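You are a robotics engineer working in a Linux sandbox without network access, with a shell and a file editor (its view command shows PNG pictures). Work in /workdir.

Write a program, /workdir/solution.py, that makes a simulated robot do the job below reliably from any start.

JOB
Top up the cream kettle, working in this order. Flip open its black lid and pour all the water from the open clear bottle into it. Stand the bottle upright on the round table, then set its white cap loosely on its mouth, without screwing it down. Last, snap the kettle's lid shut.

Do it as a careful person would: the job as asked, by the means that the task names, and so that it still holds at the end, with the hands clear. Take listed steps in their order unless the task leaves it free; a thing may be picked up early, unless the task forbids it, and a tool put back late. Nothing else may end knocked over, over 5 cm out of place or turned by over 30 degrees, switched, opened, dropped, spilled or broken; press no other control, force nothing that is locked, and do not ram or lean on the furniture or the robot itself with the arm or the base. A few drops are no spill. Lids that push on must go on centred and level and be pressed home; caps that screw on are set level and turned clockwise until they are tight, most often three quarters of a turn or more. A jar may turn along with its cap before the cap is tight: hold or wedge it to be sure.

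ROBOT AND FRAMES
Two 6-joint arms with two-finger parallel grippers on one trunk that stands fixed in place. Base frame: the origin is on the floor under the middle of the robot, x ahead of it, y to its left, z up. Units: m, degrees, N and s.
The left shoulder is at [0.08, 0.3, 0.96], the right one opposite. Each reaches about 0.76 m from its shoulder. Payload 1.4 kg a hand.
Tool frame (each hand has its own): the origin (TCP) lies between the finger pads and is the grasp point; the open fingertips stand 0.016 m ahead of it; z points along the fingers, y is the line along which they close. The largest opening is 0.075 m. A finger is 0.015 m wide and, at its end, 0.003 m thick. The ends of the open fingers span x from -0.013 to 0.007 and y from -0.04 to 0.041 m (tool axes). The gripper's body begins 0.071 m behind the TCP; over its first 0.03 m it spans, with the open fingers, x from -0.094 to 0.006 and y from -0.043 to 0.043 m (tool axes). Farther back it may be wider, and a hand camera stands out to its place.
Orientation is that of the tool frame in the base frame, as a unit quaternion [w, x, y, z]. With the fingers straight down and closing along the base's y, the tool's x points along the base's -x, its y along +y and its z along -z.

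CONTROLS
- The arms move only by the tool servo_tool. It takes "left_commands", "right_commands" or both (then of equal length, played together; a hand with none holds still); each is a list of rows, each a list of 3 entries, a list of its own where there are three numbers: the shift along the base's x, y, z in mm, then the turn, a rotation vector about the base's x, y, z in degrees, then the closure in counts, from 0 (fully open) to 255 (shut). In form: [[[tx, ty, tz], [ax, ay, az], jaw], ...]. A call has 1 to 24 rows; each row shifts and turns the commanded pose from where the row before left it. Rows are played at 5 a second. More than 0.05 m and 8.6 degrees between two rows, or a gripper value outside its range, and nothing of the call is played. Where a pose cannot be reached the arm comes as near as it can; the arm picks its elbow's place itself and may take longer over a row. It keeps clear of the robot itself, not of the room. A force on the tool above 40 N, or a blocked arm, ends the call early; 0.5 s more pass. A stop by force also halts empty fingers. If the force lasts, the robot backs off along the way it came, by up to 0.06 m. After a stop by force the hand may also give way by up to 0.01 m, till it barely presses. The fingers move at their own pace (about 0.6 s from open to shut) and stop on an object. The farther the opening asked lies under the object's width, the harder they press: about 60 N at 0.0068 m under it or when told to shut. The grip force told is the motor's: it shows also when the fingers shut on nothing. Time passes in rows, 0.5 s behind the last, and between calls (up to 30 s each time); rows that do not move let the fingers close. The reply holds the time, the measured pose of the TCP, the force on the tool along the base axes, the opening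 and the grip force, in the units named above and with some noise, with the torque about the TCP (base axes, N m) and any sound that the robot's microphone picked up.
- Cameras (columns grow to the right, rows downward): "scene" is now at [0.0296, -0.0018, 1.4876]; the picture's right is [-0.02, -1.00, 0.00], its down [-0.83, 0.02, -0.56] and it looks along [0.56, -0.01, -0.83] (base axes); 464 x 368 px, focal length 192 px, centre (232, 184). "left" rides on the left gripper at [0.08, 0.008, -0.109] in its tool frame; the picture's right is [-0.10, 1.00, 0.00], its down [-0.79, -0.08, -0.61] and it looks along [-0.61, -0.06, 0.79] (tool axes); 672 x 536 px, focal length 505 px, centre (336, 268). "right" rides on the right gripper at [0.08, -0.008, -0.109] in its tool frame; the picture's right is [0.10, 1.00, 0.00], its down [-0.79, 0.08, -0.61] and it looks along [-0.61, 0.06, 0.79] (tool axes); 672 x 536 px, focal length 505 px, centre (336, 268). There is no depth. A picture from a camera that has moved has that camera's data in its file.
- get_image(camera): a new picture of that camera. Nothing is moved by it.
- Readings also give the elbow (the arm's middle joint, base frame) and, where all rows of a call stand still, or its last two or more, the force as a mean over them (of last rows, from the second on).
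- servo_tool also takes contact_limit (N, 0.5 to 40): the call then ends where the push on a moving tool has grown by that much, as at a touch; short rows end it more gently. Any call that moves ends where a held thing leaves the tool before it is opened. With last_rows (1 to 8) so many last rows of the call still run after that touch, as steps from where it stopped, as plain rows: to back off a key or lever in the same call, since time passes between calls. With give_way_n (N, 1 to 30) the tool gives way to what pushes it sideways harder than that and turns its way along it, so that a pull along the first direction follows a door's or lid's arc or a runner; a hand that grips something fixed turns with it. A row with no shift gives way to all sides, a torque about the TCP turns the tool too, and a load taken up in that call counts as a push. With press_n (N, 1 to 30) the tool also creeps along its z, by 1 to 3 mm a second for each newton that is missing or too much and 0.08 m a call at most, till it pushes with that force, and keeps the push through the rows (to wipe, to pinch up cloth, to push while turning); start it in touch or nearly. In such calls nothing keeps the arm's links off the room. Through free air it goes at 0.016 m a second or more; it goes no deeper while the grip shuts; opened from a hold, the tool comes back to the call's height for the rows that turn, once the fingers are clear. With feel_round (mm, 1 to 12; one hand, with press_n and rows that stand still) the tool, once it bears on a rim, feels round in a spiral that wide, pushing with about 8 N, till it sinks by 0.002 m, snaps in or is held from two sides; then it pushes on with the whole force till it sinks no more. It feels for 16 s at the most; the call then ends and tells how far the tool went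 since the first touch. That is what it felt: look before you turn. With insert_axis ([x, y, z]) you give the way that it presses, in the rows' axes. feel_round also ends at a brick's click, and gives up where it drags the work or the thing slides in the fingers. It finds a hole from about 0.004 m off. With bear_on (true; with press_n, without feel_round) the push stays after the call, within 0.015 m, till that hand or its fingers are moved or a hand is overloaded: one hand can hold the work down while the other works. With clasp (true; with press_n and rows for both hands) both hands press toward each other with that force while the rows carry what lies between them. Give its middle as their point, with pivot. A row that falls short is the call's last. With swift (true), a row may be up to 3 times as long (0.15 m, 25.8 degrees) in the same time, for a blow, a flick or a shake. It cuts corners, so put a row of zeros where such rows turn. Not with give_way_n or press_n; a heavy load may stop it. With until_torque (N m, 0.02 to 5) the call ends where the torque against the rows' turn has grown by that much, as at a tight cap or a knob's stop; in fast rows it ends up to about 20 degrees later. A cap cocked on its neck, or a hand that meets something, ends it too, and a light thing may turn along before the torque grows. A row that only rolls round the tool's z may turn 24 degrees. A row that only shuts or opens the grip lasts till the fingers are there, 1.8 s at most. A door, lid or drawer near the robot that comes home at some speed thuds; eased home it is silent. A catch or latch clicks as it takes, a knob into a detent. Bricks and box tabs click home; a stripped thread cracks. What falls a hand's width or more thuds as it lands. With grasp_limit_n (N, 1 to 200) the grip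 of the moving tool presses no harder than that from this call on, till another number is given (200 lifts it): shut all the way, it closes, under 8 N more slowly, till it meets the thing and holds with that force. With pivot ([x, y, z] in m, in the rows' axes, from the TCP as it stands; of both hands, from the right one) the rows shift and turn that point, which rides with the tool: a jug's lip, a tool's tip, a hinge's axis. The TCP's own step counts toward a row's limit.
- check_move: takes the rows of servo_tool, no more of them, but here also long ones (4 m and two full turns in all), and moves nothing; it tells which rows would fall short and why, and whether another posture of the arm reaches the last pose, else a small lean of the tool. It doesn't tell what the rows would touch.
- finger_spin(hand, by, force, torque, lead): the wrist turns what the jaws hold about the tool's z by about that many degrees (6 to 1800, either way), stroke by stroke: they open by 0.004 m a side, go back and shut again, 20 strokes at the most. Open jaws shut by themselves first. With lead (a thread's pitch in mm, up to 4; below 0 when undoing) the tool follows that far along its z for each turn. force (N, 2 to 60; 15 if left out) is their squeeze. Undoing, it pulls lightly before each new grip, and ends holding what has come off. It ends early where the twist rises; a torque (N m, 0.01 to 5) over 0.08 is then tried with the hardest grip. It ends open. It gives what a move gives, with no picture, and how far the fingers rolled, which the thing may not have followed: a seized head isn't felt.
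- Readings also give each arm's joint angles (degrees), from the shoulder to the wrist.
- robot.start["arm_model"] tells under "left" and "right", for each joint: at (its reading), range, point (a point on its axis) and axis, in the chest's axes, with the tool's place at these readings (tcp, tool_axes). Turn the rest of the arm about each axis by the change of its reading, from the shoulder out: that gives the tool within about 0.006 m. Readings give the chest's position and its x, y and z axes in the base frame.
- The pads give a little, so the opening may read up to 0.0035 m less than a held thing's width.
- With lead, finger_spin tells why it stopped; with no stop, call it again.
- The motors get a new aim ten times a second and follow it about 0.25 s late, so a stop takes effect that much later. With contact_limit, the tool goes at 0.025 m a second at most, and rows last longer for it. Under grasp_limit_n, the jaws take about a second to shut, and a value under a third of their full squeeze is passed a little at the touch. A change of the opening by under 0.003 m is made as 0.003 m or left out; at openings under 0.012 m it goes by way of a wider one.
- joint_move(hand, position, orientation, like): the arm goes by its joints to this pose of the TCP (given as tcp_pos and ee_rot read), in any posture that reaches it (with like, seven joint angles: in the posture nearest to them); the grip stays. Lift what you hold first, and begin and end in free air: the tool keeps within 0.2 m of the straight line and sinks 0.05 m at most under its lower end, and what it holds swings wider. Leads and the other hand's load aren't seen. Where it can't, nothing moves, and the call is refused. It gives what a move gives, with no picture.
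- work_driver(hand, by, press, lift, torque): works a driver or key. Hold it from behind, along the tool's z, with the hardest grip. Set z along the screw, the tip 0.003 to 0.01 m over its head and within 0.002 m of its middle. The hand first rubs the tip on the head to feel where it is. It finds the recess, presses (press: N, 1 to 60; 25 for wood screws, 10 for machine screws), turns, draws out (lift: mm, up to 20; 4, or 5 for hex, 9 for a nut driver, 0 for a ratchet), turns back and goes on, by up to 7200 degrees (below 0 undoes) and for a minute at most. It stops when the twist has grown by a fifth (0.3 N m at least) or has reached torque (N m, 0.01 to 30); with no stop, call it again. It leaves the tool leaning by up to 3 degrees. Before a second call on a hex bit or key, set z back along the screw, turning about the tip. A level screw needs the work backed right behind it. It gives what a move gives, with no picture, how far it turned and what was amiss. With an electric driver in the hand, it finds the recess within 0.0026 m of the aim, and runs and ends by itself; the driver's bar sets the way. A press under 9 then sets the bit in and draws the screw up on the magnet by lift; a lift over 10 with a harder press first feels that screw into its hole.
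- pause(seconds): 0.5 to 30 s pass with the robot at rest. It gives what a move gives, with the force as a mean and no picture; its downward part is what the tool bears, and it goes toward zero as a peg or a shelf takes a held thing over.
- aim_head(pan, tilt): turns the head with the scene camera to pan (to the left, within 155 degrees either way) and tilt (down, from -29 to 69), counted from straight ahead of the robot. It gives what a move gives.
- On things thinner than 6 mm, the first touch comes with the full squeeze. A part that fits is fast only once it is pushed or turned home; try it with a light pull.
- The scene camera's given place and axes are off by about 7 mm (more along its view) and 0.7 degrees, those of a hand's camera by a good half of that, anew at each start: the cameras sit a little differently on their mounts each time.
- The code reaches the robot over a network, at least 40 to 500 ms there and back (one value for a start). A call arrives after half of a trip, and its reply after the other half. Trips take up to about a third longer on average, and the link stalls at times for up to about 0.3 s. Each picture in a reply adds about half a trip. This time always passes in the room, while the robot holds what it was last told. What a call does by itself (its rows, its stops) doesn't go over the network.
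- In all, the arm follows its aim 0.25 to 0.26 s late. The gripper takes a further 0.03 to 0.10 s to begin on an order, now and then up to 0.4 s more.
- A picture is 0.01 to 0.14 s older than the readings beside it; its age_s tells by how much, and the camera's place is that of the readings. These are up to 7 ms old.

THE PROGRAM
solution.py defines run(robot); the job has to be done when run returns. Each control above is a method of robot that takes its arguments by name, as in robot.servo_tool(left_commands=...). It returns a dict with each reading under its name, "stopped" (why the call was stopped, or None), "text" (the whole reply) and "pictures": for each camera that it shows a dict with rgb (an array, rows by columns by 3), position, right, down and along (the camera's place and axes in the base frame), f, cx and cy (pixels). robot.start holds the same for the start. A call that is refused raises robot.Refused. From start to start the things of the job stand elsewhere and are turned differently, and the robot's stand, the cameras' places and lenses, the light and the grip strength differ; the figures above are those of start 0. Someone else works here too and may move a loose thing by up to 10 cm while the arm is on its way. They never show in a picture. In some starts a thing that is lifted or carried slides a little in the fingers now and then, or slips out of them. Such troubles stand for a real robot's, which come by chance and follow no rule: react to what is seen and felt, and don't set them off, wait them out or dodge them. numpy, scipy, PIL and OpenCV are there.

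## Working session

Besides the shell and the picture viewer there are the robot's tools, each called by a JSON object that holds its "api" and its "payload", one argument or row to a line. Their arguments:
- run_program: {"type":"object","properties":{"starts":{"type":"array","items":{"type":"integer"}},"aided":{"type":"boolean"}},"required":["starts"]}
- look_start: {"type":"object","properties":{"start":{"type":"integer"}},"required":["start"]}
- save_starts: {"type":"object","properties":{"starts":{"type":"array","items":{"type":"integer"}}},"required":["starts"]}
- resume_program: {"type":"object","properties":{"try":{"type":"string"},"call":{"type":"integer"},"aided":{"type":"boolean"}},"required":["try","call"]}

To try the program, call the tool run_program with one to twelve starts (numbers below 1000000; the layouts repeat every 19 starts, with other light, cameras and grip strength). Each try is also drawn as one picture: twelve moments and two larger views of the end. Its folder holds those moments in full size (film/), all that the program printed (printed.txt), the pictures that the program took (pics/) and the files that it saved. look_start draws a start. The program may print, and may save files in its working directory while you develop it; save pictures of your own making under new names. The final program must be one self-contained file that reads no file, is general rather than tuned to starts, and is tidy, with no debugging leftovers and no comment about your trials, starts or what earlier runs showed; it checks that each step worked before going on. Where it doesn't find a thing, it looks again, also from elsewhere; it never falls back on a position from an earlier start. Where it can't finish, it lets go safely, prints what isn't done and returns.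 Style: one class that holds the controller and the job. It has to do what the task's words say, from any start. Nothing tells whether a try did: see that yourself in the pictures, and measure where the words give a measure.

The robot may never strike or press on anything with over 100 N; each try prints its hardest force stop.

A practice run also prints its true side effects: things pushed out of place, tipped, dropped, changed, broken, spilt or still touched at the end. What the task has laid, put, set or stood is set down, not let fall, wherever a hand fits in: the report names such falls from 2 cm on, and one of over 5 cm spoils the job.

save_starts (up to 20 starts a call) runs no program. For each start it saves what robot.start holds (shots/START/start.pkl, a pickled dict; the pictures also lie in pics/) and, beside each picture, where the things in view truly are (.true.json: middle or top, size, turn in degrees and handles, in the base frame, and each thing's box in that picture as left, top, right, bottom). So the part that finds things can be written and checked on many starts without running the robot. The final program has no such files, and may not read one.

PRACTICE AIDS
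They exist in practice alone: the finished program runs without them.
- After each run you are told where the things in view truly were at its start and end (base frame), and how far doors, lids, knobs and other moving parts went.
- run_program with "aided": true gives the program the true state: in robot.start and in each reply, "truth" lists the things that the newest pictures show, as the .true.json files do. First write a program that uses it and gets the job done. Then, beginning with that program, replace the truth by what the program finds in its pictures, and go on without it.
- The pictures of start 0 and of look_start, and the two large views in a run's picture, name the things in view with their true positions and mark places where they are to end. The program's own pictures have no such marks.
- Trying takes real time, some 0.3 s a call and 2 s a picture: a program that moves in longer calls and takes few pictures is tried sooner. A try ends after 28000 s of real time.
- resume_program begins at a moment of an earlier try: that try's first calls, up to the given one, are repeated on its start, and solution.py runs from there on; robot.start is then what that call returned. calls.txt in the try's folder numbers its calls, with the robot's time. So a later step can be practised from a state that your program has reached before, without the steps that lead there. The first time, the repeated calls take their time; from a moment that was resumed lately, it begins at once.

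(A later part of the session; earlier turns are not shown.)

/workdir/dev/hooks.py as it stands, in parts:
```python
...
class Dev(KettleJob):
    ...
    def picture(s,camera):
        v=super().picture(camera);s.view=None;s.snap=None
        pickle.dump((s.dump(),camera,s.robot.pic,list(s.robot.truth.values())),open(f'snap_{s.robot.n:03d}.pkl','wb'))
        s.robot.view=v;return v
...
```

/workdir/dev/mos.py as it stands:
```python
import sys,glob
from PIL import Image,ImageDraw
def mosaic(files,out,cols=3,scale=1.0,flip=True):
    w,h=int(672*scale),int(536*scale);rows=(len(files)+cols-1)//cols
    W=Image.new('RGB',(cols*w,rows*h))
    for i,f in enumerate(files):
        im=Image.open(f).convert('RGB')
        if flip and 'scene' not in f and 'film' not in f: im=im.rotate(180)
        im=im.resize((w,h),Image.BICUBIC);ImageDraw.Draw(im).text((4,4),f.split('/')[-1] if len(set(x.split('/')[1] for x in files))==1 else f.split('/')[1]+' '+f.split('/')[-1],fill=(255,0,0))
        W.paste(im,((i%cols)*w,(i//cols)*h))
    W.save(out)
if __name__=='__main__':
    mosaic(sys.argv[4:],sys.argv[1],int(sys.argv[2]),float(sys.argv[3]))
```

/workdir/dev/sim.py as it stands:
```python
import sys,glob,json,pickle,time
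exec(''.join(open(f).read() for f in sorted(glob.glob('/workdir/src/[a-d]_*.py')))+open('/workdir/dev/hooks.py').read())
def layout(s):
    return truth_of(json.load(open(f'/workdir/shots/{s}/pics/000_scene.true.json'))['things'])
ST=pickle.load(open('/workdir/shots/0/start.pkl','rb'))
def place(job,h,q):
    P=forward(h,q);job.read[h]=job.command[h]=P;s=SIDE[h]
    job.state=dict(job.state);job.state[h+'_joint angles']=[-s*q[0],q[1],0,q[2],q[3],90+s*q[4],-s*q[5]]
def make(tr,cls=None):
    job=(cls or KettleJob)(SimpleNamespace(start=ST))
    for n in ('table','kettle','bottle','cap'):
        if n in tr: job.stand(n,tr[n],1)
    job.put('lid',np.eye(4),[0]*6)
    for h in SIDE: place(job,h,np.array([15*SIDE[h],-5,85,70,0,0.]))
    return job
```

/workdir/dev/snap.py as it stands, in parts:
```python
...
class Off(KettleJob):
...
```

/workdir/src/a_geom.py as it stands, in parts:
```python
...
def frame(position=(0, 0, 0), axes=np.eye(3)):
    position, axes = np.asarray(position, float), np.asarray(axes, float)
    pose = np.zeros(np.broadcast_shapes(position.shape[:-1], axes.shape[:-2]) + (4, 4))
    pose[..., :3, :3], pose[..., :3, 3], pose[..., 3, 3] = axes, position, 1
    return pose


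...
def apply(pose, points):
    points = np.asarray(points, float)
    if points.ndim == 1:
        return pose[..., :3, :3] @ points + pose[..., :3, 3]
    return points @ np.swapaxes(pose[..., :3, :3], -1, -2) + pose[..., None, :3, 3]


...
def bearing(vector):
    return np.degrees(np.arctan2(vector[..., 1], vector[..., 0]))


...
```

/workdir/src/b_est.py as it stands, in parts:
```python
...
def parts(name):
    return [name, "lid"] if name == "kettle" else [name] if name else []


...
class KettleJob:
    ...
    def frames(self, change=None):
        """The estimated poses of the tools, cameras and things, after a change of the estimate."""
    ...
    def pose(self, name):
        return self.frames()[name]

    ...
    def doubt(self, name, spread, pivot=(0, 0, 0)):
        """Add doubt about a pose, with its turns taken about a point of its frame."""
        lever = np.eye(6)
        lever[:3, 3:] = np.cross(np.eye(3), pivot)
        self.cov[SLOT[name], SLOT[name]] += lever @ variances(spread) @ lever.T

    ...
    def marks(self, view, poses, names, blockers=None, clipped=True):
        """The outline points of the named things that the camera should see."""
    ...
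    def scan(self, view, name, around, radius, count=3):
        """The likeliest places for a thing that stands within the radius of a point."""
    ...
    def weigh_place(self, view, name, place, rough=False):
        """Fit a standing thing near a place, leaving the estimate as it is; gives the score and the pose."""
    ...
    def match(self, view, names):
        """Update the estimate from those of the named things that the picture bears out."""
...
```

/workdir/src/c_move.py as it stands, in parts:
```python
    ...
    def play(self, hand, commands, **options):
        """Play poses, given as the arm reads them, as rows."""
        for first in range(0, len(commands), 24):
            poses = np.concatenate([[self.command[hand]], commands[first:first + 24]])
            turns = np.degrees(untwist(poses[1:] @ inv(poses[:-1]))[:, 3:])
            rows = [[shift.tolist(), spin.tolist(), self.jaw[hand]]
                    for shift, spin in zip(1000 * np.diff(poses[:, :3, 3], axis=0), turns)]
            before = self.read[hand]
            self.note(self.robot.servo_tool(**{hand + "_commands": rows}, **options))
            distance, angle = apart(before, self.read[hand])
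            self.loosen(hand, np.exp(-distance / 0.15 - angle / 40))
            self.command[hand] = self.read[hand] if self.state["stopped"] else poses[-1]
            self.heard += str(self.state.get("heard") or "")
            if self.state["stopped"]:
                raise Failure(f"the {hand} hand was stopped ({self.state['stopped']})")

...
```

{"api": "resume_program", "payload": {
  "try": "016_start5",
  "call": 43,
  "aided": true
}}

```text
start 5: the program ran to its end; ended at 96 s after 27 calls; force stops 0; side effects: berry squeeze is still touched; picture: runs/022_start5/film.png
truly, at the start (base frame, m): kettle lid middle [0.551, 0.132, 0.919], turned to -0.0 degrees (shut 0.0, open 82.0); berry squeeze bottle middle [0.538, -0.138, 0.807], turned -5.0 degrees; kettle middle [0.559, 0.159, 0.818], turned 73.0 degrees; second bistro table top top [0.58, 0.0, 0.72], turned 0.0 degrees; berry squeeze bottle cap middle [0.42, -0.186, 0.745], turned 0.0 degrees; kettle switch middle [0.659, 0.153, 0.742], turned to -0.0 degrees (shut 0.0, open 14.0)
truly, at the end (base frame, m): kettle lid middle [0.565, 0.18, 0.976], turned to 82.0 degrees (shut 0.0, open 82.0); berry squeeze bottle middle [0.471, -0.146, 0.904], turned 3.0 degrees; kettle middle [0.559, 0.159, 0.818], turned 73.0 degrees; second bistro table top top [0.58, 0.0, 0.72], turned 0.0 degrees; kettle switch middle [0.659, 0.153, 0.742], turned to 0.0 degrees (shut 0.0, open 14.0)
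truly, parts that move: kettle lid turns from 0 (shut) to 82 (open) degrees: -0 at the start, -0 to 82 on the way, 82 at the end; kettle switch turns from 0 (shut) to 14 (open) degrees: -0 at the start, -0 to -0 on the way, 0 at the end
], 'right_ft_force': [2.3, 2.7, -6.2], 'right_width': 0.0619, 'right_grip_force': 29.0, 'stopped': None} None [([0.535, -0.14, 0.808], 2)]
{'clock': 78.6, 'right_tcp_pos': [0.5176, -0.1404, 0.8337], 'right_ft_force': [2.8, 2.2, -6.6], 'right_width': 0.0619, 'right_grip_force': 29.2, 'stopped': None} None [([0.526, -0.144, 0.81], 4)]
{'clock': 80.5, 'right_tcp_pos': [0.5225, -0.1391, 0.8642], 'right_ft_force': [0.6, 0.9, -2.7], 'right_width': 0.0609, 'right_grip_force': 30.7, 'stopped': None} None [([0.527, -0.145, 0.809], 3)]
{'clock': 81.8, 'right_tcp_pos': [0.5185, -0.1416, 0.8691], 'right_ft_force': [1.9, 1.7, -3.9], 'right_width': 0.0609, 'right_grip_force': 30.7, 'stopped': None} None [([0.521, -0.147, 0.813], 4)]
{'clock': 83.2, 'right_tcp_pos': [0.5187, -0.1403, 0.8838], 'right_ft_force': [2.0, 0.4, -5.9], 'right_width': 0.0609, 'right_grip_force': 31.0, 'stopped': None} None [([0.523, -0.148, 0.828], 4)]
{'clock': 84.5, 'right_tcp_pos': [0.5186, -0.1402, 0.9002], 'right_ft_force': [2.1, 0.4, -6.8], 'right_width': 0.0609, 'right_grip_force': 30.5, 'stopped': None} None [([0.523, -0.147, 0.844], 4)]
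{'clock': 85.8, 'right_tcp_pos': [0.5189, -0.1401, 0.9171], 'right_ft_force': [0.9, -0.4, -6.8], 'right_width': 0.0609, 'right_grip_force': 30.0, 'stopped': None} None [([0.524, -0.147, 0.861], 4)]
{'clock': 87.2, 'right_tcp_pos': [0.5193, -0.14, 0.9336], 'right_ft_force': [0.5, -0.5, -6.0], 'right_width': 0.0609, 'right_grip_force': 30.6, 'stopped': None} None [([0.525, -0.147, 0.877], 4)]
{'clock': 88.5, 'right_tcp_pos': [0.5194, -0.1408, 0.9506], 'right_ft_force': [0.5, -0.4, -7.2], 'right_width': 0.0609, 'right_grip_force': 30.9, 'stopped': None} None [([0.526, -0.147, 0.894], 5)]
{'clock': 90.2, 'right_tcp_pos': [0.5072, -0.1384, 0.9555], 'right_ft_force': [4.6, 2.4, -3.2], 'right_width': 0.0609, 'right_grip_force': 31.1, 'stopped': None} None [([0.514, -0.145, 0.899], 5)]
{'clock': 92.0, 'right_tcp_pos': [0.4929, -0.1394, 0.9564], 'right_ft_force': [7.4, 3.3, -6.0], 'right_width': 0.0609, 'right_grip_force': 30.3, 'stopped': None} None [([0.5, -0.146, 0.901], 5)]
{'clock': 93.8, 'right_tcp_pos': [0.4782, -0.1385, 0.9585], 'right_ft_force': [5.0, 2.4, -5.0], 'right_width': 0.0609, 'right_grip_force': 30.3, 'stopped': None} None [([0.485, -0.145, 0.903], 6)]
{'clock': 95.5, 'right_tcp_pos': [0.4633, -0.1392, 0.959], 'right_ft_force': [4.1, 3.2, -4.3], 'right_width': 0.0609, 'right_grip_force': 30.6, 'stopped': None} None [([0.471, -0.146, 0.904], 6)]
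```

```bash
cd /workdir && cat runs/022_start5/printed.txt | cut -c1-400
```

```text
{'clock': 75.9, 'right_tcp_pos': [0.5272, -0.1352, 0.829], 'right_ft_force': [-2.5, -0.6, 2.0], 'right_width': 0.0619, 'right_grip_force': 28.6, 'stopped': None} None [([0.538, -0.139, 0.808], 0)]
{'clock': 77.2, 'right_tcp_pos': [0.5252, -0.1364, 0.8313], 'right_ft_force': [2.3, 2.7, -6.2], 'right_width': 0.0619, 'right_grip_force': 29.0, 'stopped': None} None [([0.535, -0.14, 0.808], 2)]
{'clock': 78.6, 'right_tcp_pos': [0.5176, -0.1404, 0.8337], 'right_ft_force': [2.8, 2.2, -6.6], 'right_width': 0.0619, 'right_grip_force': 29.2, 'stopped': None} None [([0.526, -0.144, 0.81], 4)]
{'clock': 80.5, 'right_tcp_pos': [0.5225, -0.1391, 0.8642], 'right_ft_force': [0.6, 0.9, -2.7], 'right_width': 0.0609, 'right_grip_force': 30.7, 'stopped': None} None [([0.527, -0.145, 0.809], 3)]
{'clock': 81.8, 'right_tcp_pos': [0.5185, -0.1416, 0.8691], 'right_ft_force': [1.9, 1.7, -3.9], 'right_width': 0.0609, 'right_grip_force': 30.7, 'stopped': None} None [([0.521, -0.147, 0.813], 4)]
{'clock': 83.2, 'right_tcp_pos': [0.5187, -0.1403, 0.8838], 'right_ft_force': [2.0, 0.4, -5.9], 'right_width': 0.0609, 'right_grip_force': 31.0, 'stopped': None} None [([0.523, -0.148, 0.828], 4)]
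{'clock': 84.5, 'right_tcp_pos': [0.5186, -0.1402, 0.9002], 'right_ft_force': [2.1, 0.4, -6.8], 'right_width': 0.0609, 'right_grip_force': 30.5, 'stopped': None} None [([0.523, -0.147, 0.844], 4)]
{'clock': 85.8, 'right_tcp_pos': [0.5189, -0.1401, 0.9171], 'right_ft_force': [0.9, -0.4, -6.8], 'right_width': 0.0609, 'right_grip_force': 30.0, 'stopped': None} None [([0.524, -0.147, 0.861], 4)]
{'clock': 87.2, 'right_tcp_pos': [0.5193, -0.14, 0.9336], 'right_ft_force': [0.5, -0.5, -6.0], 'right_width': 0.0609, 'right_grip_force': 30.6, 'stopped': None} None [([0.525, -0.147, 0.877], 4)]
{'clock': 88.5, 'right_tcp_pos': [0.5194, -0.1408, 0.9506], 'right_ft_force': [0.5, -0.4, -7.2], 'right_width': 0.0609, 'right_grip_force': 30.9, 'stopped': None} None [([0.526, -0.147, 0.894], 5)]
{'clock': 90.2, 'right_tcp_pos': [0.5072, -0.1384, 0.9555], 'right_ft_force': [4.6, 2.4, -3.2], 'right_width': 0.0609, 'right_grip_force': 31.1, 'stopped': None} None [([0.514, -0.145, 0.899], 5)]
{'clock': 92.0, 'right_tcp_pos': [0.4929, -0.1394, 0.9564], 'right_ft_force': [7.4, 3.3, -6.0], 'right_width': 0.0609, 'right_grip_force': 30.3, 'stopped': None} None [([0.5, -0.146, 0.901], 5)]
{'clock': 93.8, 'right_tcp_pos': [0.4782, -0.1385, 0.9585], 'right_ft_force': [5.0, 2.4, -5.0], 'right_width': 0.0609, 'right_grip_force': 30.3, 'stopped': None} None [([0.485, -0.145, 0.903], 6)]
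{'clock': 95.5, 'right_tcp_pos': [0.4633, -0.1392, 0.959], 'right_ft_force': [4.1, 3.2, -4.3], 'right_width': 0.0609, 'right_grip_force': 30.6, 'stopped': None} None [([0.471, -0.146, 0.904], 6)]
```

```bash
cd /workdir && python3 dev/mos.py /tmp/m.png 3 0.8 runs/016_start0/ov_062_right.jpg runs/016_start0/ov_064_right.jpg runs/016_start0/ov_068_right.jpg; cat > dev/t8.py <<'EOF'
from snap import *
j=Off('/workdir/runs/016_start0/snap_062.pkl');v=j.picture(j.cam)
print(j.match(v,[n for n in j.known if n not in parts('kettle')]))
here=j.mean['kettle'];print(bearing(here[:2,0]))
for p in j.scan(v,'kettle',here[:3,3],.6):
    s,q=j.weigh_place(v,'kettle',p);print(s,q[:3,3],bearing(q[:2,0]))
s,q=j.weigh_place(v,'kettle',here,True);print('here',s,q[:3,3],bearing(q[:2,0]))
r=j.fit(v,['kettle','lid']);print(r.scores,r.counts)
EOF
cd dev; python3 t8.py
```

```text
{'table': np.float64(0.8423281113596685), 'bottle': np.float64(0.637325674592638)}
-14.411418526716705
0.674837453391416 [0.529 0.157 0.72 ] 108.66730096002576
0.5551969905229185 [0.529 0.157 0.72 ] 176.08527824946142
0.5761637352539618 [0.529 0.157 0.72 ] 67.47037176636572
here 0.6068632903547184 [0.53  0.157 0.72 ] -13.510955789799267
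{'kettle': np.float64(0.559266820360764), 'lid': np.float64(0.3758803019921427)} {'kettle': 157, 'lid': 14}
```

View /tmp/m.png

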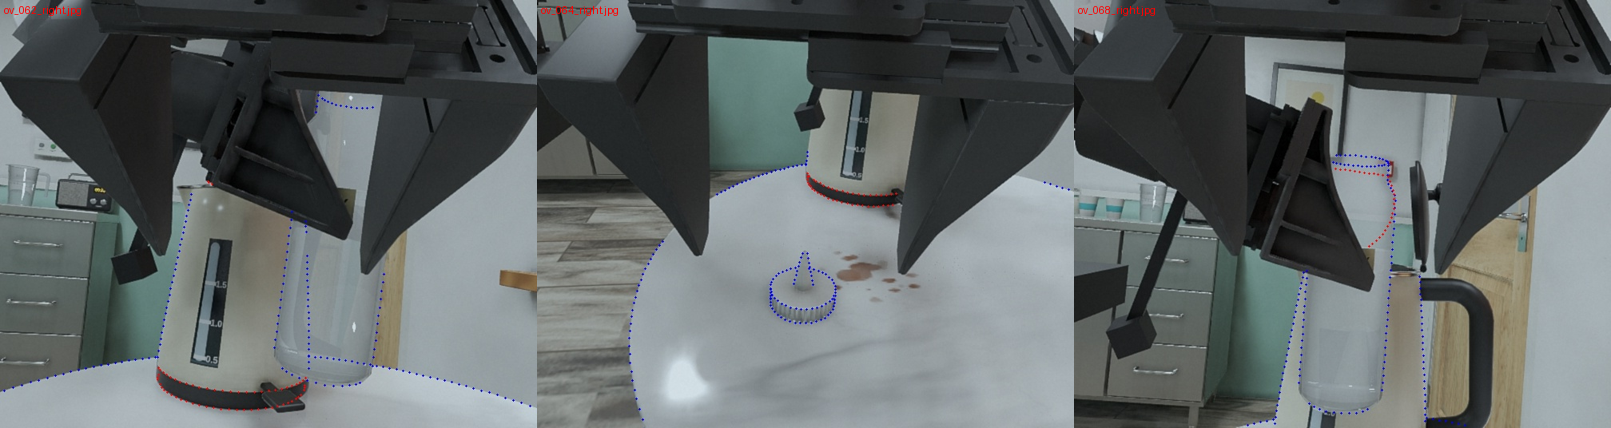

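```bash
cd /workdir && sed -n '/== pour1/,$p' runs/016_start0/trace.txt | cut -c1-200 | sed 's/servo_tool //' | head -175
```

```text
== pour122 after call 122
>> stand_bottle
>> set_down bottle
#123 t238.2 left n14 p[ 0.574 -0.111  0.878] F[-4.9  3.7  1.1] T[-0.04 -0.01  0.03] w0.0596 g25.6   
>> weigh left
<< weigh -0.14832169321001765 0.0s
#124 t241.2 right n12 p[ 0.507 -0.221  0.964] F[-9.5 -0.7 -3.2] T[-0.02 -0.04 -0.12] w0.075 g0.0   
#125 pic right
   look right ('bottle', 0.13) table:0.82 kettle:0.78 bottle:0.77 | jump right 2.5/0.3 bottle 5.3/1.2 | err kettle[ 1. -1.  0.] bottle[ 1. -1.  0.] cap[ 1. -1.  0.] lid 82.0 81.8
#126 t244.6 right n12 p[ 0.363 -0.376  1.093] F[ 2.8 -0.6  3.2] T[ 0.01 -0.07  0.11] w0.075 g0.1   
   hold change [-3.424 -0.974 -1.76  -0.376  1.073 -0.   ] grasp [-0.007  0.     0.094] tilt 0.4021698289131575 1
#127 t246.2 left n5 p[ 0.576 -0.108  0.848] F[-3.2  2.2  2. ] T[0.05 0.08 0.02] w0.0596 g25.2   
   z 27.5 lean 1.1
#128 t247.4 left n3 p[ 0.576 -0.108  0.838] F[-4.5  2.4  1.6] T[0.07 0.1  0.  ] w0.0596 g24.8   
   z 17.4 lean 0.7
#129 t248.6 left n3 p[ 0.578 -0.108  0.834] F[-4.2  2.9  1.3] T[0.07 0.06 0.05] w0.0596 g24.8   
   z 13.8 lean 0.2
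#130 t249.8 left n3 p[ 0.578 -0.108  0.831] F[-7.   4.9  2.7] T[-0.01  0.01  0.  ] w0.0596 g25.4   
   z 11.1 lean 0.1
#131 t251.0 left n3 p[ 0.579 -0.108  0.829] F[-2.7  2.3  2.7] T[0.02 0.05 0.04] w0.0596 g25.5   
   z 8.3 lean 0.1
#132 t252.2 left n3 p[ 0.579 -0.108  0.823] F[-2.8  1.8  1.9] T[ 0.02  0.12 -0.01] w0.0596 g25.2   
   z 2.5 lean 0.1
#133 t253.4 left n3 p[ 0.579 -0.108  0.82 ] F[-3.8  2.5  2.2] T[0.   0.08 0.02] w0.0596 g24.6   
   z -0.1 lean 0.1
#134 t254.6 left n3 p[ 0.58  -0.109  0.82 ] F[-4.6  2.7  3.2] T[ 0.02  0.05 -0.03] w0.0596 g24.9   
   z -0.2 lean 0.4
#135 t255.8 left n3 p[ 0.581 -0.11   0.82 ] F[-2.5  2.1  3. ] T[0.06 0.16 0.04] w0.0596 g25.6   
   z -0.1 lean 1.1
#136 t256.9 left n3 p[ 0.58  -0.11   0.821] F[-0.6  0.5  1.4] T[-0.08  0.03  0.02] w0.0596 g24.6   
#137 t258.1 left n2 p[ 0.58  -0.11   0.821] F[-1.1  0.4 -0.1] T[-0.03  0.   -0.01] w0.0748 g0.1   
#138 t260.5 left n9 p[ 0.522 -0.065  0.839] F[ 3.1 -3.  -2.7] T[-0.04  0.06 -0.02] w0.0748 g0.0   
<< set_down  84.7s
#139 t263.0 left n9 p[ 0.487 -0.033  0.915] F[-7.9  4.6 -2.9] T[-0.04 -0.06  0.08] w0.0748 g0.1   
#140 pic left
   look left ('bottle', 0.13) table:0.75 bottle:0.75 | jump left 1.7/0.1 | err kettle[ 1. -1.  0.] bottle[ 2. -1.  0.] cap[ 1. -1.  0.] lid 82.0 81.8
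<< stand_bottle  92.0s
== stand_bottle140 after call 140
>> cap_bottle
   seat [-164.85    28.095 -166.   ] 0.0 False
>> pick_cap
#141 t267.2 left n15 p[0.367 0.382 1.095] F[ 1.3 -0.9  0.3] T[ 0.02 -0.09 -0.03] w0.0748 g0.0   
#142 t270.5 right n13 p[ 0.398 -0.136  0.835] F[-3.6 -2.   1.9] T[ 0.05  0.07 -0.04] w0.075 g0.0   
#143 pic right
   look right ('cap', 0.13) table:0.84 kettle:0.94 bottle:0.88 cap:0.52 | jump right 2.2/0.2 bottle 1.6/0.0 | err kettle[ 1. -1.  0.] bottle[ 0. -1.  0.] cap[ 1. -1.  0.] lid 82.0 81.8
#144 t273.0 right n7 p[ 0.378 -0.109  0.802] F[ 3.6  1.1 -1.4] T[-0.04  0.07  0.07] w0.075 g0.1   
#145 pic right
   look right ('cap',) table:0.88 kettle:0.84 bottle:0.90 cap:0.51 | jump right 2.0/0.4 | err kettle[ 1. -1.  0.] bottle[-0. -1.  0.] cap[ 1. -1.  0.] lid 82.0 81.8
#146 t275.5 right n7 p[ 0.396 -0.097  0.768] F[-2.  -1.9  1.3] T[-0.04  0.08  0.07] w0.075 g0.0   
   off before [ 1.576 -0.132 -2.129 -0.095  0.649 -0.202] base [-2.056 -1.366  0.97 ]
   off after [ 1.576 -0.132 -2.129 -0.095  0.649 -0.202] base [-2.056 -1.366  0.97 ]
#147 pic right
   look right ('cap',) table:0.88 kettle:0.88 cap:0.58 | jump | err kettle[ 1. -1.  0.] bottle[-0. -1.  0.] cap[ 1. -1.  0.] lid 82.0 81.8
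#148 t277.8 right n6 p[ 0.413 -0.087  0.739] F[-2.7 -3.   2.6] T[-0.06  0.08  0.05] w0.075 g0.0   
   off before [ 0.506  0.164 -1.979 -0.118  0.622 -0.157] base [-1.356 -0.609  1.41 ]
#149 t279.0 right n3 p[ 0.418 -0.084  0.741] F[-0.2 -0.9  2.3] T[0.   0.08 0.06] w0.075 g0.0   
#150 t280.2 right n3 p[ 0.416 -0.085  0.738] F[0.6 0.2 2.9] T[0.01 0.   0.02] w0.075 g0.0   
#151 t281.4 right n3 p[ 0.414 -0.086  0.737] F[-0.9  0.4  1.5] T[0.01 0.   0.1 ] w0.075 g0.0   
   off after [-0.214 -0.301  0.086  0.185 -0.177  0.103] base [ 0.348 -0.144  0.041]
#152 pic right
   look right ('cap',) table:0.87 kettle:0.96 cap:0.64 | jump | err kettle[ 1. -1.  0.] bottle[-0. -1.  0.] cap[ 1. -1.  0.] lid 82.0 81.8
#153 t284.8 right n2 p[ 0.414 -0.087  0.737] F[-1.1 -1.6  1.1] T[ 0.08 -0.01  0.05] w0.0542 g12.8   
#154 pic right
   look right ('cap',) table:0.89 kettle:1.02 bottle:0.87 cap:0.78 | jump | err kettle[ 1. -1.  0.] bottle[-0. -1.  0.] cap[ 2. -2.  0.] lid 82.0 81.8
#155 t287.4 right n8 p[ 0.407 -0.091  0.775] F[ 0.1 -0.5 -2.2] T[ 0.07 -0.02  0.07] w0.0542 g12.8   
<< pick_cap  64.9s
== pick_cap155 after call 155
#156 t291.7 right n18 p[ 0.573 -0.111  0.967] F[-3.6 -0.9 -0.5] T[-0.02  0.06 -0.06] w0.0542 g12.3   
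#157 pic right
   look right ('bottle',) table:0.93 kettle:0.78 cap:0.59 bottle:0.44 | jump right 6.4/0.4 cap 6.8/1.0 | err kettle[ 1. -1.  0.] bottle[ 0. -1.  0.] cap[-0. -2.  2.] lid 82.0 81.8
#158 t293.6 right n4 p[ 0.58  -0.115  0.952] F[8.7 3.1 2.7] T[0.   0.1  0.03] w0.0542 g12.5   
   cap at [ 1.498  1.506 49.64 ] 0.3
#159 t294.9 right n3 p[ 0.577 -0.118  0.929] F[1.2 1.7 0. ] T[-0.01  0.04 -0.06] w0.0542 g12.8   
   cap at [-1.916 -2.165 26.662] 1.9
#160 t296.1 right n3 p[ 0.58  -0.117  0.93 ] F[7.1 3.3 0.6] T[0.01 0.06 0.01] w0.0542 g12.0   
   cap at [ 1.517 -1.54  28.088] 0.4
#161 pic right
   look right ('bottle',) table:0.87 kettle:0.65 cap:0.54 bottle:0.66 | jump right 1.6/0.2 cap 1.6/0.2 | err kettle[ 1. -1.  0.] bottle[ 0. -1.  0.] cap[-0. -2.  1.] lid 82.0 81.8
#162 t297.8 right n3 p[ 0.578 -0.117  0.928] F[6.3 2.9 1. ] T[-0.01  0.07  0.  ] w0.0542 g12.6   
   cap at [-0.048 -0.787 24.661] 0.2
#163 pic right
   look right ('bottle',) table:0.85 kettle:0.69 cap:0.54 bottle:0.72 | jump | err kettle[ 1. -1.  0.] bottle[ 0. -1.  0.] cap[ 0. -1.  1.] lid 82.0 81.8
#164 t299.4 right n3 p[ 0.579 -0.117  0.923] F[6.1 1.3 1.9] T[-0.02  0.06  0.  ] w0.0542 g12.1   
   cap at [ 1.059 -0.666 19.822] 0.1
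#165 t300.6 right n3 p[ 0.578 -0.117  0.92 ] F[10.2  3.6  1.4] T[-0.02  0.09  0.03] w0.0542 g12.2   
   cap at [ 0.012 -0.602 16.542] 0.1
#166 t301.8 right n3 p[ 0.578 -0.117  0.916] F[9.4 2.4 2.1] T[-0.02  0.11  0.02] w0.0542 g12.6   
   cap at [-0.088 -0.982 12.346] 0.2
#167 t303.0 right n3 p[ 0.579 -0.116  0.916] F[5.6 1.6 1.4] T[-0.01  0.08  0.05] w0.0542 g12.4   
   cap at [ 1.148 -0.67  12.301] 0.3
#168 t304.2 right n3 p[ 0.579 -0.115  0.912] F[5.5 1.1 0.3] T[-0.01  0.03  0.06] w0.0542 g12.2   
   cap at [1.99  0.487 9.053] 0.5
#169 t305.4 right n3 p[ 0.579 -0.115  0.909] F[3.8 1.3 1. ] T[-0.01  0.09  0.06] w0.0542 g12.9   
   cap at [1.631 0.354 6.069] 0.5
#170 t306.6 right n3 p[ 0.579 -0.115  0.906] F[7.8 2.9 1.7] T[-0.03  0.06  0.05] w0.0542 g12.9   
   cap at [1.81  0.249 2.61 ] 0.6
#171 t307.8 right n3 p[ 0.579 -0.116  0.904] F[3.7 2.1 1.3] T[-0.06  0.13  0.02] w0.0542 g13.1   
   cap at [ 2.056 -0.186  0.229] 0.6
#172 t309.0 right n3 p[ 0.581 -0.115  0.903] F[3.9 1.9 2.5] T[-0.05  0.17  0.09] w0.0542 g12.5   
   cap at [ 4.003  0.986 -0.279] 1.2
#173 t310.2 right n3 p[ 0.582 -0.114  0.903] F[6.7 1.9 3.9] T[-0.05  0.19  0.06] w0.0542 g12.3   
   cap at [ 4.959  1.342 -0.395] 1.7
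#174 t311.4 right n3 p[ 0.582 -0.114  0.903] F[-8.8 -3.4 -2.1] T[ 0.05 -0.07  0.02] w0.0542 g12.3   
#175 pic right
   look right () table:0.84 kettle:0.72 cap:0.49 | jump right 1.5/0.2 cap 1.4/0.1 | err kettle[ 1. -1.  0.] bottle[-4. -2.  0.] cap[ 1. -1.  1.] lid 82.0 81.8
   seat [5.018 1.174 0.913] 1.8021972277434368 False
!! cap_bottle Failure('the cap does not go on')
>> withdraw
#176 t313.3 left n4 p[0.365 0.382 1.095] F[2.  0.1 0.6] T[ 0.   -0.05  0.  ] w0.0748 g0.1   
#177 t314.3 left n2 p[0.365 0.382 1.095] F[ 1.7 -0.5  1.2] T[ 0.01 -0.05  0.04] w0.0748 g0.0   
#178 t315.7 right n4 p[ 0.582 -0.115  0.903] F[-2.  -1.3 -2. ] T[-0.02 -0.06  0.01] w0.0542 g12.3   
   seat [5.557 0.931 0.575] 1.810360000694779 False
#179 t317.7 right n7 p[ 0.58  -0.116  0.949] F[-1.1  0.  -2.1] T[ 0.05 -0.05  0.  ] w0.0542 g12.7   
<< withdraw  16.8s
== withdraw179 after call 179
>> find
#180 t319.9 left n8 p[0.431 0.228 0.968] F[1.1 1.  2.2] T[0.08 0.05 0.04] w0.0748 g0.1   
#181 pic left
   look left ('kettle', 0.597) table:0.78 bottle:0.81 lid:0.82 | jump left 2.5/0.6 bottle 83.6/0.0 | err kettle[ 1. -1.  0.] bottle[ 41. -74. -45.] cap[ 3. -2.  1.] lid 82.0 81.8
#182 t324.0 left n7 p[0.506 0.258 0.994] F[-10.6  -1.7  -5.7] T[ 0.06 -0.05  0.05] w0.0748 g0.0   
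#183 pic left
   look left ('kettle', 0.597) table:0.86 kettle:0.69 lid:0.68 | jump left 1.6/0.3 | err kettle[ 0. -0.  0.] bottle[ 41. -73. -46.] cap[ 2. -1.  1.] lid 82.0 81.8
#184 t329.4 left n13 p[0.489 0.009 0.977] F[-8.6  6.  -2.6] T[-0.03  0.02 -0.06] w0.0748 g0.0   
#185 pic left
   look left ('bottle', 0.597) table:0.76 cap:0.45 | jump left 1.6/0.5 | err kettle[ 0. -0.  0.] bottle[ 40. -73. -46.] cap[ 1. -2.  1.] lid 82.0 81.8
#186 t331.6 left n5 p[ 0.427 -0.002  0.898] F[ 6.6 -4.7 -1.2] T[ 0.09  0.12 -0.03] w0.0748 g0.1   
#187 pic left
   look left ('bottle', 0.597) table:0.84 cap:0.36 | jump left 2.5/0.4 | err kettle[0. 0. 0.] bottle[ 40. -73. -46.] cap[ 0. -2.  1.] lid 82.0 81.8
#188 t334.1 left n6 p[ 0.344 -0.022  0.866] F[-1.6  3.2  0.2] T[-0.01  0.01 -0.03] w0.0748 g0.2   
#189 pic left
   look left ('bottle', 0.597) table:0.85 | jump left 2.3/0.2 | err kettle[-0.  0.  0.] bottle[ 40. -72. -46.] cap[ 1. -1.  1.] lid 82.0 81.8
#190 t336.6 left n5 p[ 0.456 -0.024  0.896] F[ 4.4 -2.6  1.4] T[ 0.05  0.09 -0.06] w0.0748 g0.0   
#191 pic left
   look left ('bottle', 0.597) table:0.83 cap:0.45 bottle:0.39 | jump left 3.9/1.0 bottle 6.2/0.0 cap 4.6/0.1 | err kettle[0. 0. 0.] bottle[ 45. -70. -46.] cap[-3. -4.  0.] lid 82.0 81.8
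#192 t339.5 left n8 p[ 0.492 -0.038  0.867] F[0.3 0.2 2.2] T[ 0.07  0.08 -0.03] w0.0748 g0.0   
#193 pic left
   look left ('bottle', 0.597) table:0.83 cap:0.41 | jump | err kettle[0. 0. 0.] bottle[ 45. -69. -46.] cap[-3. -4.  0.] lid 82.0 81.8
#194 t343.4 left n12 p[0.417 0.035 0.979] F[-1.6  1.5 -2.9] T[-0.05 -0.07  0.05] w0.0748 g0.0   
#195 pic left
   look left ('bottle', 0.597) table:0.84 kettle:0.78 lid:1.05 | jump left 2.1/0.2 | err kettle[0. 0. 0.] bottle[ 45. -70. -47.] cap[-3. -4. -0.] lid 82.0 81.8
#196 t346.2 left n7 p[0.437 0.039 0.854] F[ 3.3 -2.2  1.2] T[ 0.04  0.11 -0.02] w0.0748 g0.0   
#197 pic left
   look left ('bottle', 0.597) table:0.87 kettle:0.88 | jump left 3.1/0.3 | err kettle[-0.  0.  0.] bottle[ 45. -69. -47.] cap[-3. -4. -0.] lid 82.0 81.8
#198 t348.6 left n6 p[ 0.341 -0.004  0.899] F[ 1.2 -0.7 -1.9] T[-0.01 -0.04 -0.04] w0.0748 g0.0   
#199 pic left
   look left ('bottle', 0.597) table:0.85 kettle:0.89 bottle:0.53 | jump left 3.6/0.6 bottle 1.0/0.0 | err kettle[-0.  1.  0.] bottle[ 45. -70. -47.] cap[-3. -4. -0.] lid 82.0 81.8
<< find  108.4s
>> cap_bottle
   seat [-47.761  67.654  46.714] 1.2694759733854455 False
!! cap_bottle Failure('the right hand has no clear way')
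>> withdraw
#200 t351.2 left n4 p[ 0.341 -0.004  0.899] F[ 0.9 -0.2 -2.3] T[-0.01 -0.05 -0.03] w0.0748 g0.1   
#201 t352.2 left n2 p[ 0.341 -0.004  0.899] F[-0.2  0.  -2.3] T[ 0.01 -0.03 -0.04] w0.0748 g0.1   
#202 t353.6 right n4 p[ 0.581 -0.116  0.95 ] F[-2.2 -0.6 -0.8] T[-0.02 -0.08 -0.04] w0.0542 g12.5   
   seat [-47.957  67.451  46.814] 1.2695133546988064 False
#203 t357.0 left n14 p[0.362 0.378 1.097] F[ 1.9 -0.2  1.7] T[ 0.01 -0.05  0.05] w0.0748 g0.0   
<< withdraw  24.8s
== withdraw203 after call 203
>> find
#204 t359.2 left n8 p[0.428 0.228 0.966] F[-0.5  0.8  2.7] T[ 0.03  0.07 -0.01] w0.0748 g0.0   
#205 pic left
   look left ('kettle', 0.597) table:0.81 bottle:0.82 lid:0.73 | jump left 1.9/0.8 | err kettle[-0.  1.  0.] bottle[ 45. -71. -47.] cap[-4. -4. -0.] lid 82.0 81.8
#206 t362.1 left n4 p[0.445 0.246 0.97 ] F[ 0.6 -0.8 -0.7] T[0.06 0.01 0.03] w0.0748 g0.0   
#207 pic left
   look left ('kettle', 0.597) table:0.89 bottle:0.47 lid:1.01 | jump left 2.2/0.2 | err kettle[-0.  1.  0.] bottle[ 45. -70. -47.] cap[-4. -4. -0.] lid 82.0 81.8
#208 t366.8 left n12 p[0.402 0.005 0.866] F[-7.   4.7 -0.4] T[ 0.   -0.02  0.05] w0.0748 g0.1   
#209 pic left
   look left ('kettle', 0.597) table:0.84 | jump left 1.9/0.4 | err kettle[-0.  1.  0.] bottle[ 45. -70. -47.] cap[-4. -4.  0.] lid 82.0 81.8
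#210 t369.8 left n6 p[ 0.457 -0.023  0.889] F[ 3.7 -3.4 -0.7] T[0.09 0.04 0.  ] w0.0748 g0.2   
#211 pic left
   look left ('kettle', 0.597) table:0.85 bottle:0.41 cap:0.44 | jump left 6.0/0.9 | err kettle[-0.  1.  0.] bottle[ 46. -71. -47.] cap[-3. -4.  0.] lid 82.0 81.8
#212 t373.1 left n8 p[ 0.493 -0.033  0.865] F[-2.8  3.8  1.1] T[ 0.    0.04 -0.04] w0.0748 g0.3   
#213 pic left
   look left ('kettle', 0.597) table:0.85 | jump | err kettle[-0.  1.  0.] bottle[ 46. -71. -47.] cap[-4. -4.  0.] lid 82.0 81.8
#214 t377.4 left n11 p[0.451 0.162 0.988] F[-5.8  1.2 -2.3] T[ 0.03 -0.05  0.04] w0.0748 g0.1   
```

```bash
cd /workdir/dev && cat > t9.py <<'EOF'
from snap import *
from multiprocessing import Pool
def one(f):
    j=Off(f);h=j.holder['bottle']
    if not h or j.cam in('scene',h): return
    j.load={h:0. for h in SIDE};j.trim={h:np.zeros(6) for h in SIDE}
    v=j.picture(j.cam);j.match(v,[n for n in j.known if n!='bottle'])
    t=[t for t in j.truth if t['name']=='berry squeeze bottle'][0]
    true=apply(j.pose('bottle'),.0875*Z)[2]-t['centre'][2]
    j.doubt('bottle',(2,.5,5,.5,2,0));hold=j.mean['bottle'];o=[];e=[]
    if len(j.marks(v,j.frames(),['bottle']).names)<30: return
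    for slide in np.arange(-.045,.061,.015):
        j.mean['bottle']=hold@frame(-(slide+true)*Z);r=j.fit(v,['bottle']);o.append(r.scores['bottle']);e.append((r.scores['bottle']-.4)*r.counts['bottle'])
    return f[14:-4],j.cam,round(true*1000),np.round(o,2),np.round(e)
fs=sorted(glob.glob('/workdir/runs/01[056]*/snap*'))
for r in Pool(2).map(one,fs):
    if r: print(*r, '' if r[3].argmax()==3 else 'MEAN!', '' if r[4].argmax()==3 else 'SUM!')
EOF
time python3 t9.py
```

```text
015_start5/snap_053 left 6 [0.38 0.81 0.81 0.81 0.81 0.4  0.41 0.33] [-2. 37. 37. 37. 37.  0.  1. -7.] MEAN! SUM!
015_start5/snap_085 left 1 [0.3  0.77 0.77 0.77 0.77 0.77 0.42 0.38] [-10.  35.  36.  36.  36.  36.   1.  -2.] MEAN! SUM!
015_start5/snap_089 left -3 [0.46 0.44 0.55 0.8  0.8  0.57 0.51 0.64] [ 5.  3.  9. 26. 26.  9.  6. 10.]  
016_start0/snap_062 right 3 [0.31 0.58 0.64 0.6  0.6  0.33 0.29 0.45] [-3.  7. 14. 12. 12. -5. -8.  3.] MEAN! SUM!
016_start0/snap_068 right -1 [0.25 0.5  0.5  0.5  0.49 0.44 0.5  0.5 ] [-14.   9.   9.   9.   9.   3.   7.   7.] MEAN! SUM!
016_start0/snap_075 right -2 [0.37 0.7  0.73 0.73 0.74 0.25 0.26 0.27] [ -1.  14.  16.  16.  16. -13. -12. -10.] MEAN! SUM!
016_start0/snap_083 right 0 [0.41 0.7  0.7  0.7  0.7  0.24 0.22 0.28] [  0.  14.  14.  14.  14. -14. -16.  -9.] MEAN! SUM!
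016_start0/snap_089 right 0 [0.33 0.61 0.61 0.61 0.61 0.57 0.57 0.49] [-8. 22. 21. 22. 22. 12. 12.  6.] MEAN! SUM!
016_start0/snap_121 right -2 [0.22 0.63 0.63 0.63 0.63 0.62 0.45 0.44] [-13.  20.  21.  21.  20.  20.   4.   3.] MEAN! SUM!
016_start0/snap_125 right 2 [0.22 0.76 0.79 0.77 0.77 0.47 0.39 0.34] [-17.  34.  36.  36.  36.   7.  -1.  -6.] MEAN! SUM!
016_start14/snap_046 left 0 [0.43 0.45 0.5  0.64 0.64 0.27 0.34 0.34] [  3.   4.   8.  20.  20. -10.  -4.  -5.]  
016_start14/snap_073 left 1 [0.5  0.68 0.68 0.68 0.68 0.68 0.41 0.46] [ 9. 27. 27. 27. 27. 27.  1.  4.] MEAN! SUM!
016_start14/snap_099 left 1 [0.32 0.67 0.57 0.67 0.67 0.55 0.4  0.4 ] [-7. 22. 13. 22. 22. 11.  0. -0.] MEAN! SUM!
016_start14/snap_125 left 0 [0.49 0.83 0.83 0.83 0.83 0.83 0.39 0.45] [ 8. 32. 32. 32. 33. 33. -1.  3.] MEAN! SUM!
016_start14/snap_148 left 6 [0.29 0.75 0.58 0.74 0.73 0.33 0.37 0.35] [-7. 23. 11. 22. 22. -5. -2. -3.] MEAN! SUM!
016_start14/snap_174 left 8 [0.44 0.6  0.6  0.6  0.6  0.47 0.5  0.48] [ 4. 19. 19. 19. 19.  6.  7.  5.] MEAN! SUM!
016_start14/snap_192 left 10 [0.76 0.77 0.77 0.77 0.76 0.59 0.47 0.5 ] [28. 28. 29. 29. 29. 13.  5.  7.] MEAN! SUM!
016_start5/snap_048 left 49 [0.31 0.79 0.8  0.8  0.8  0.8  0.51 0.44] [-8. 35. 35. 36. 35. 34.  9.  4.] MEAN! 
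016_start5/snap_050 left 49 [0.49 0.5  0.63 0.7  0.7  0.66 0.59 0.5 ] [ 8.  9. 18. 23. 23. 17. 13.  8.]  
016_start5/snap_082 left 42 [0.37 0.81 0.81 0.82 0.82 0.63 0.61 0.47] [-3. 35. 35. 36. 36. 17. 16.  6.]  
016_start5/snap_084 left 42 [0.57 0.59 0.79 0.78 0.79 0.69 0.66 0.55] [11. 11. 26. 24. 25. 17. 16.  9.] MEAN! SUM!
016_start5/snap_088 left 32 [0.44 0.76 0.76 0.77 0.77 0.61 0.66 0.7 ] [ 3. 28. 28. 28. 28. 17. 19. 18.]  SUM!
real	0m29.424s
user	0m57.494s
sys	0m0.652s
```

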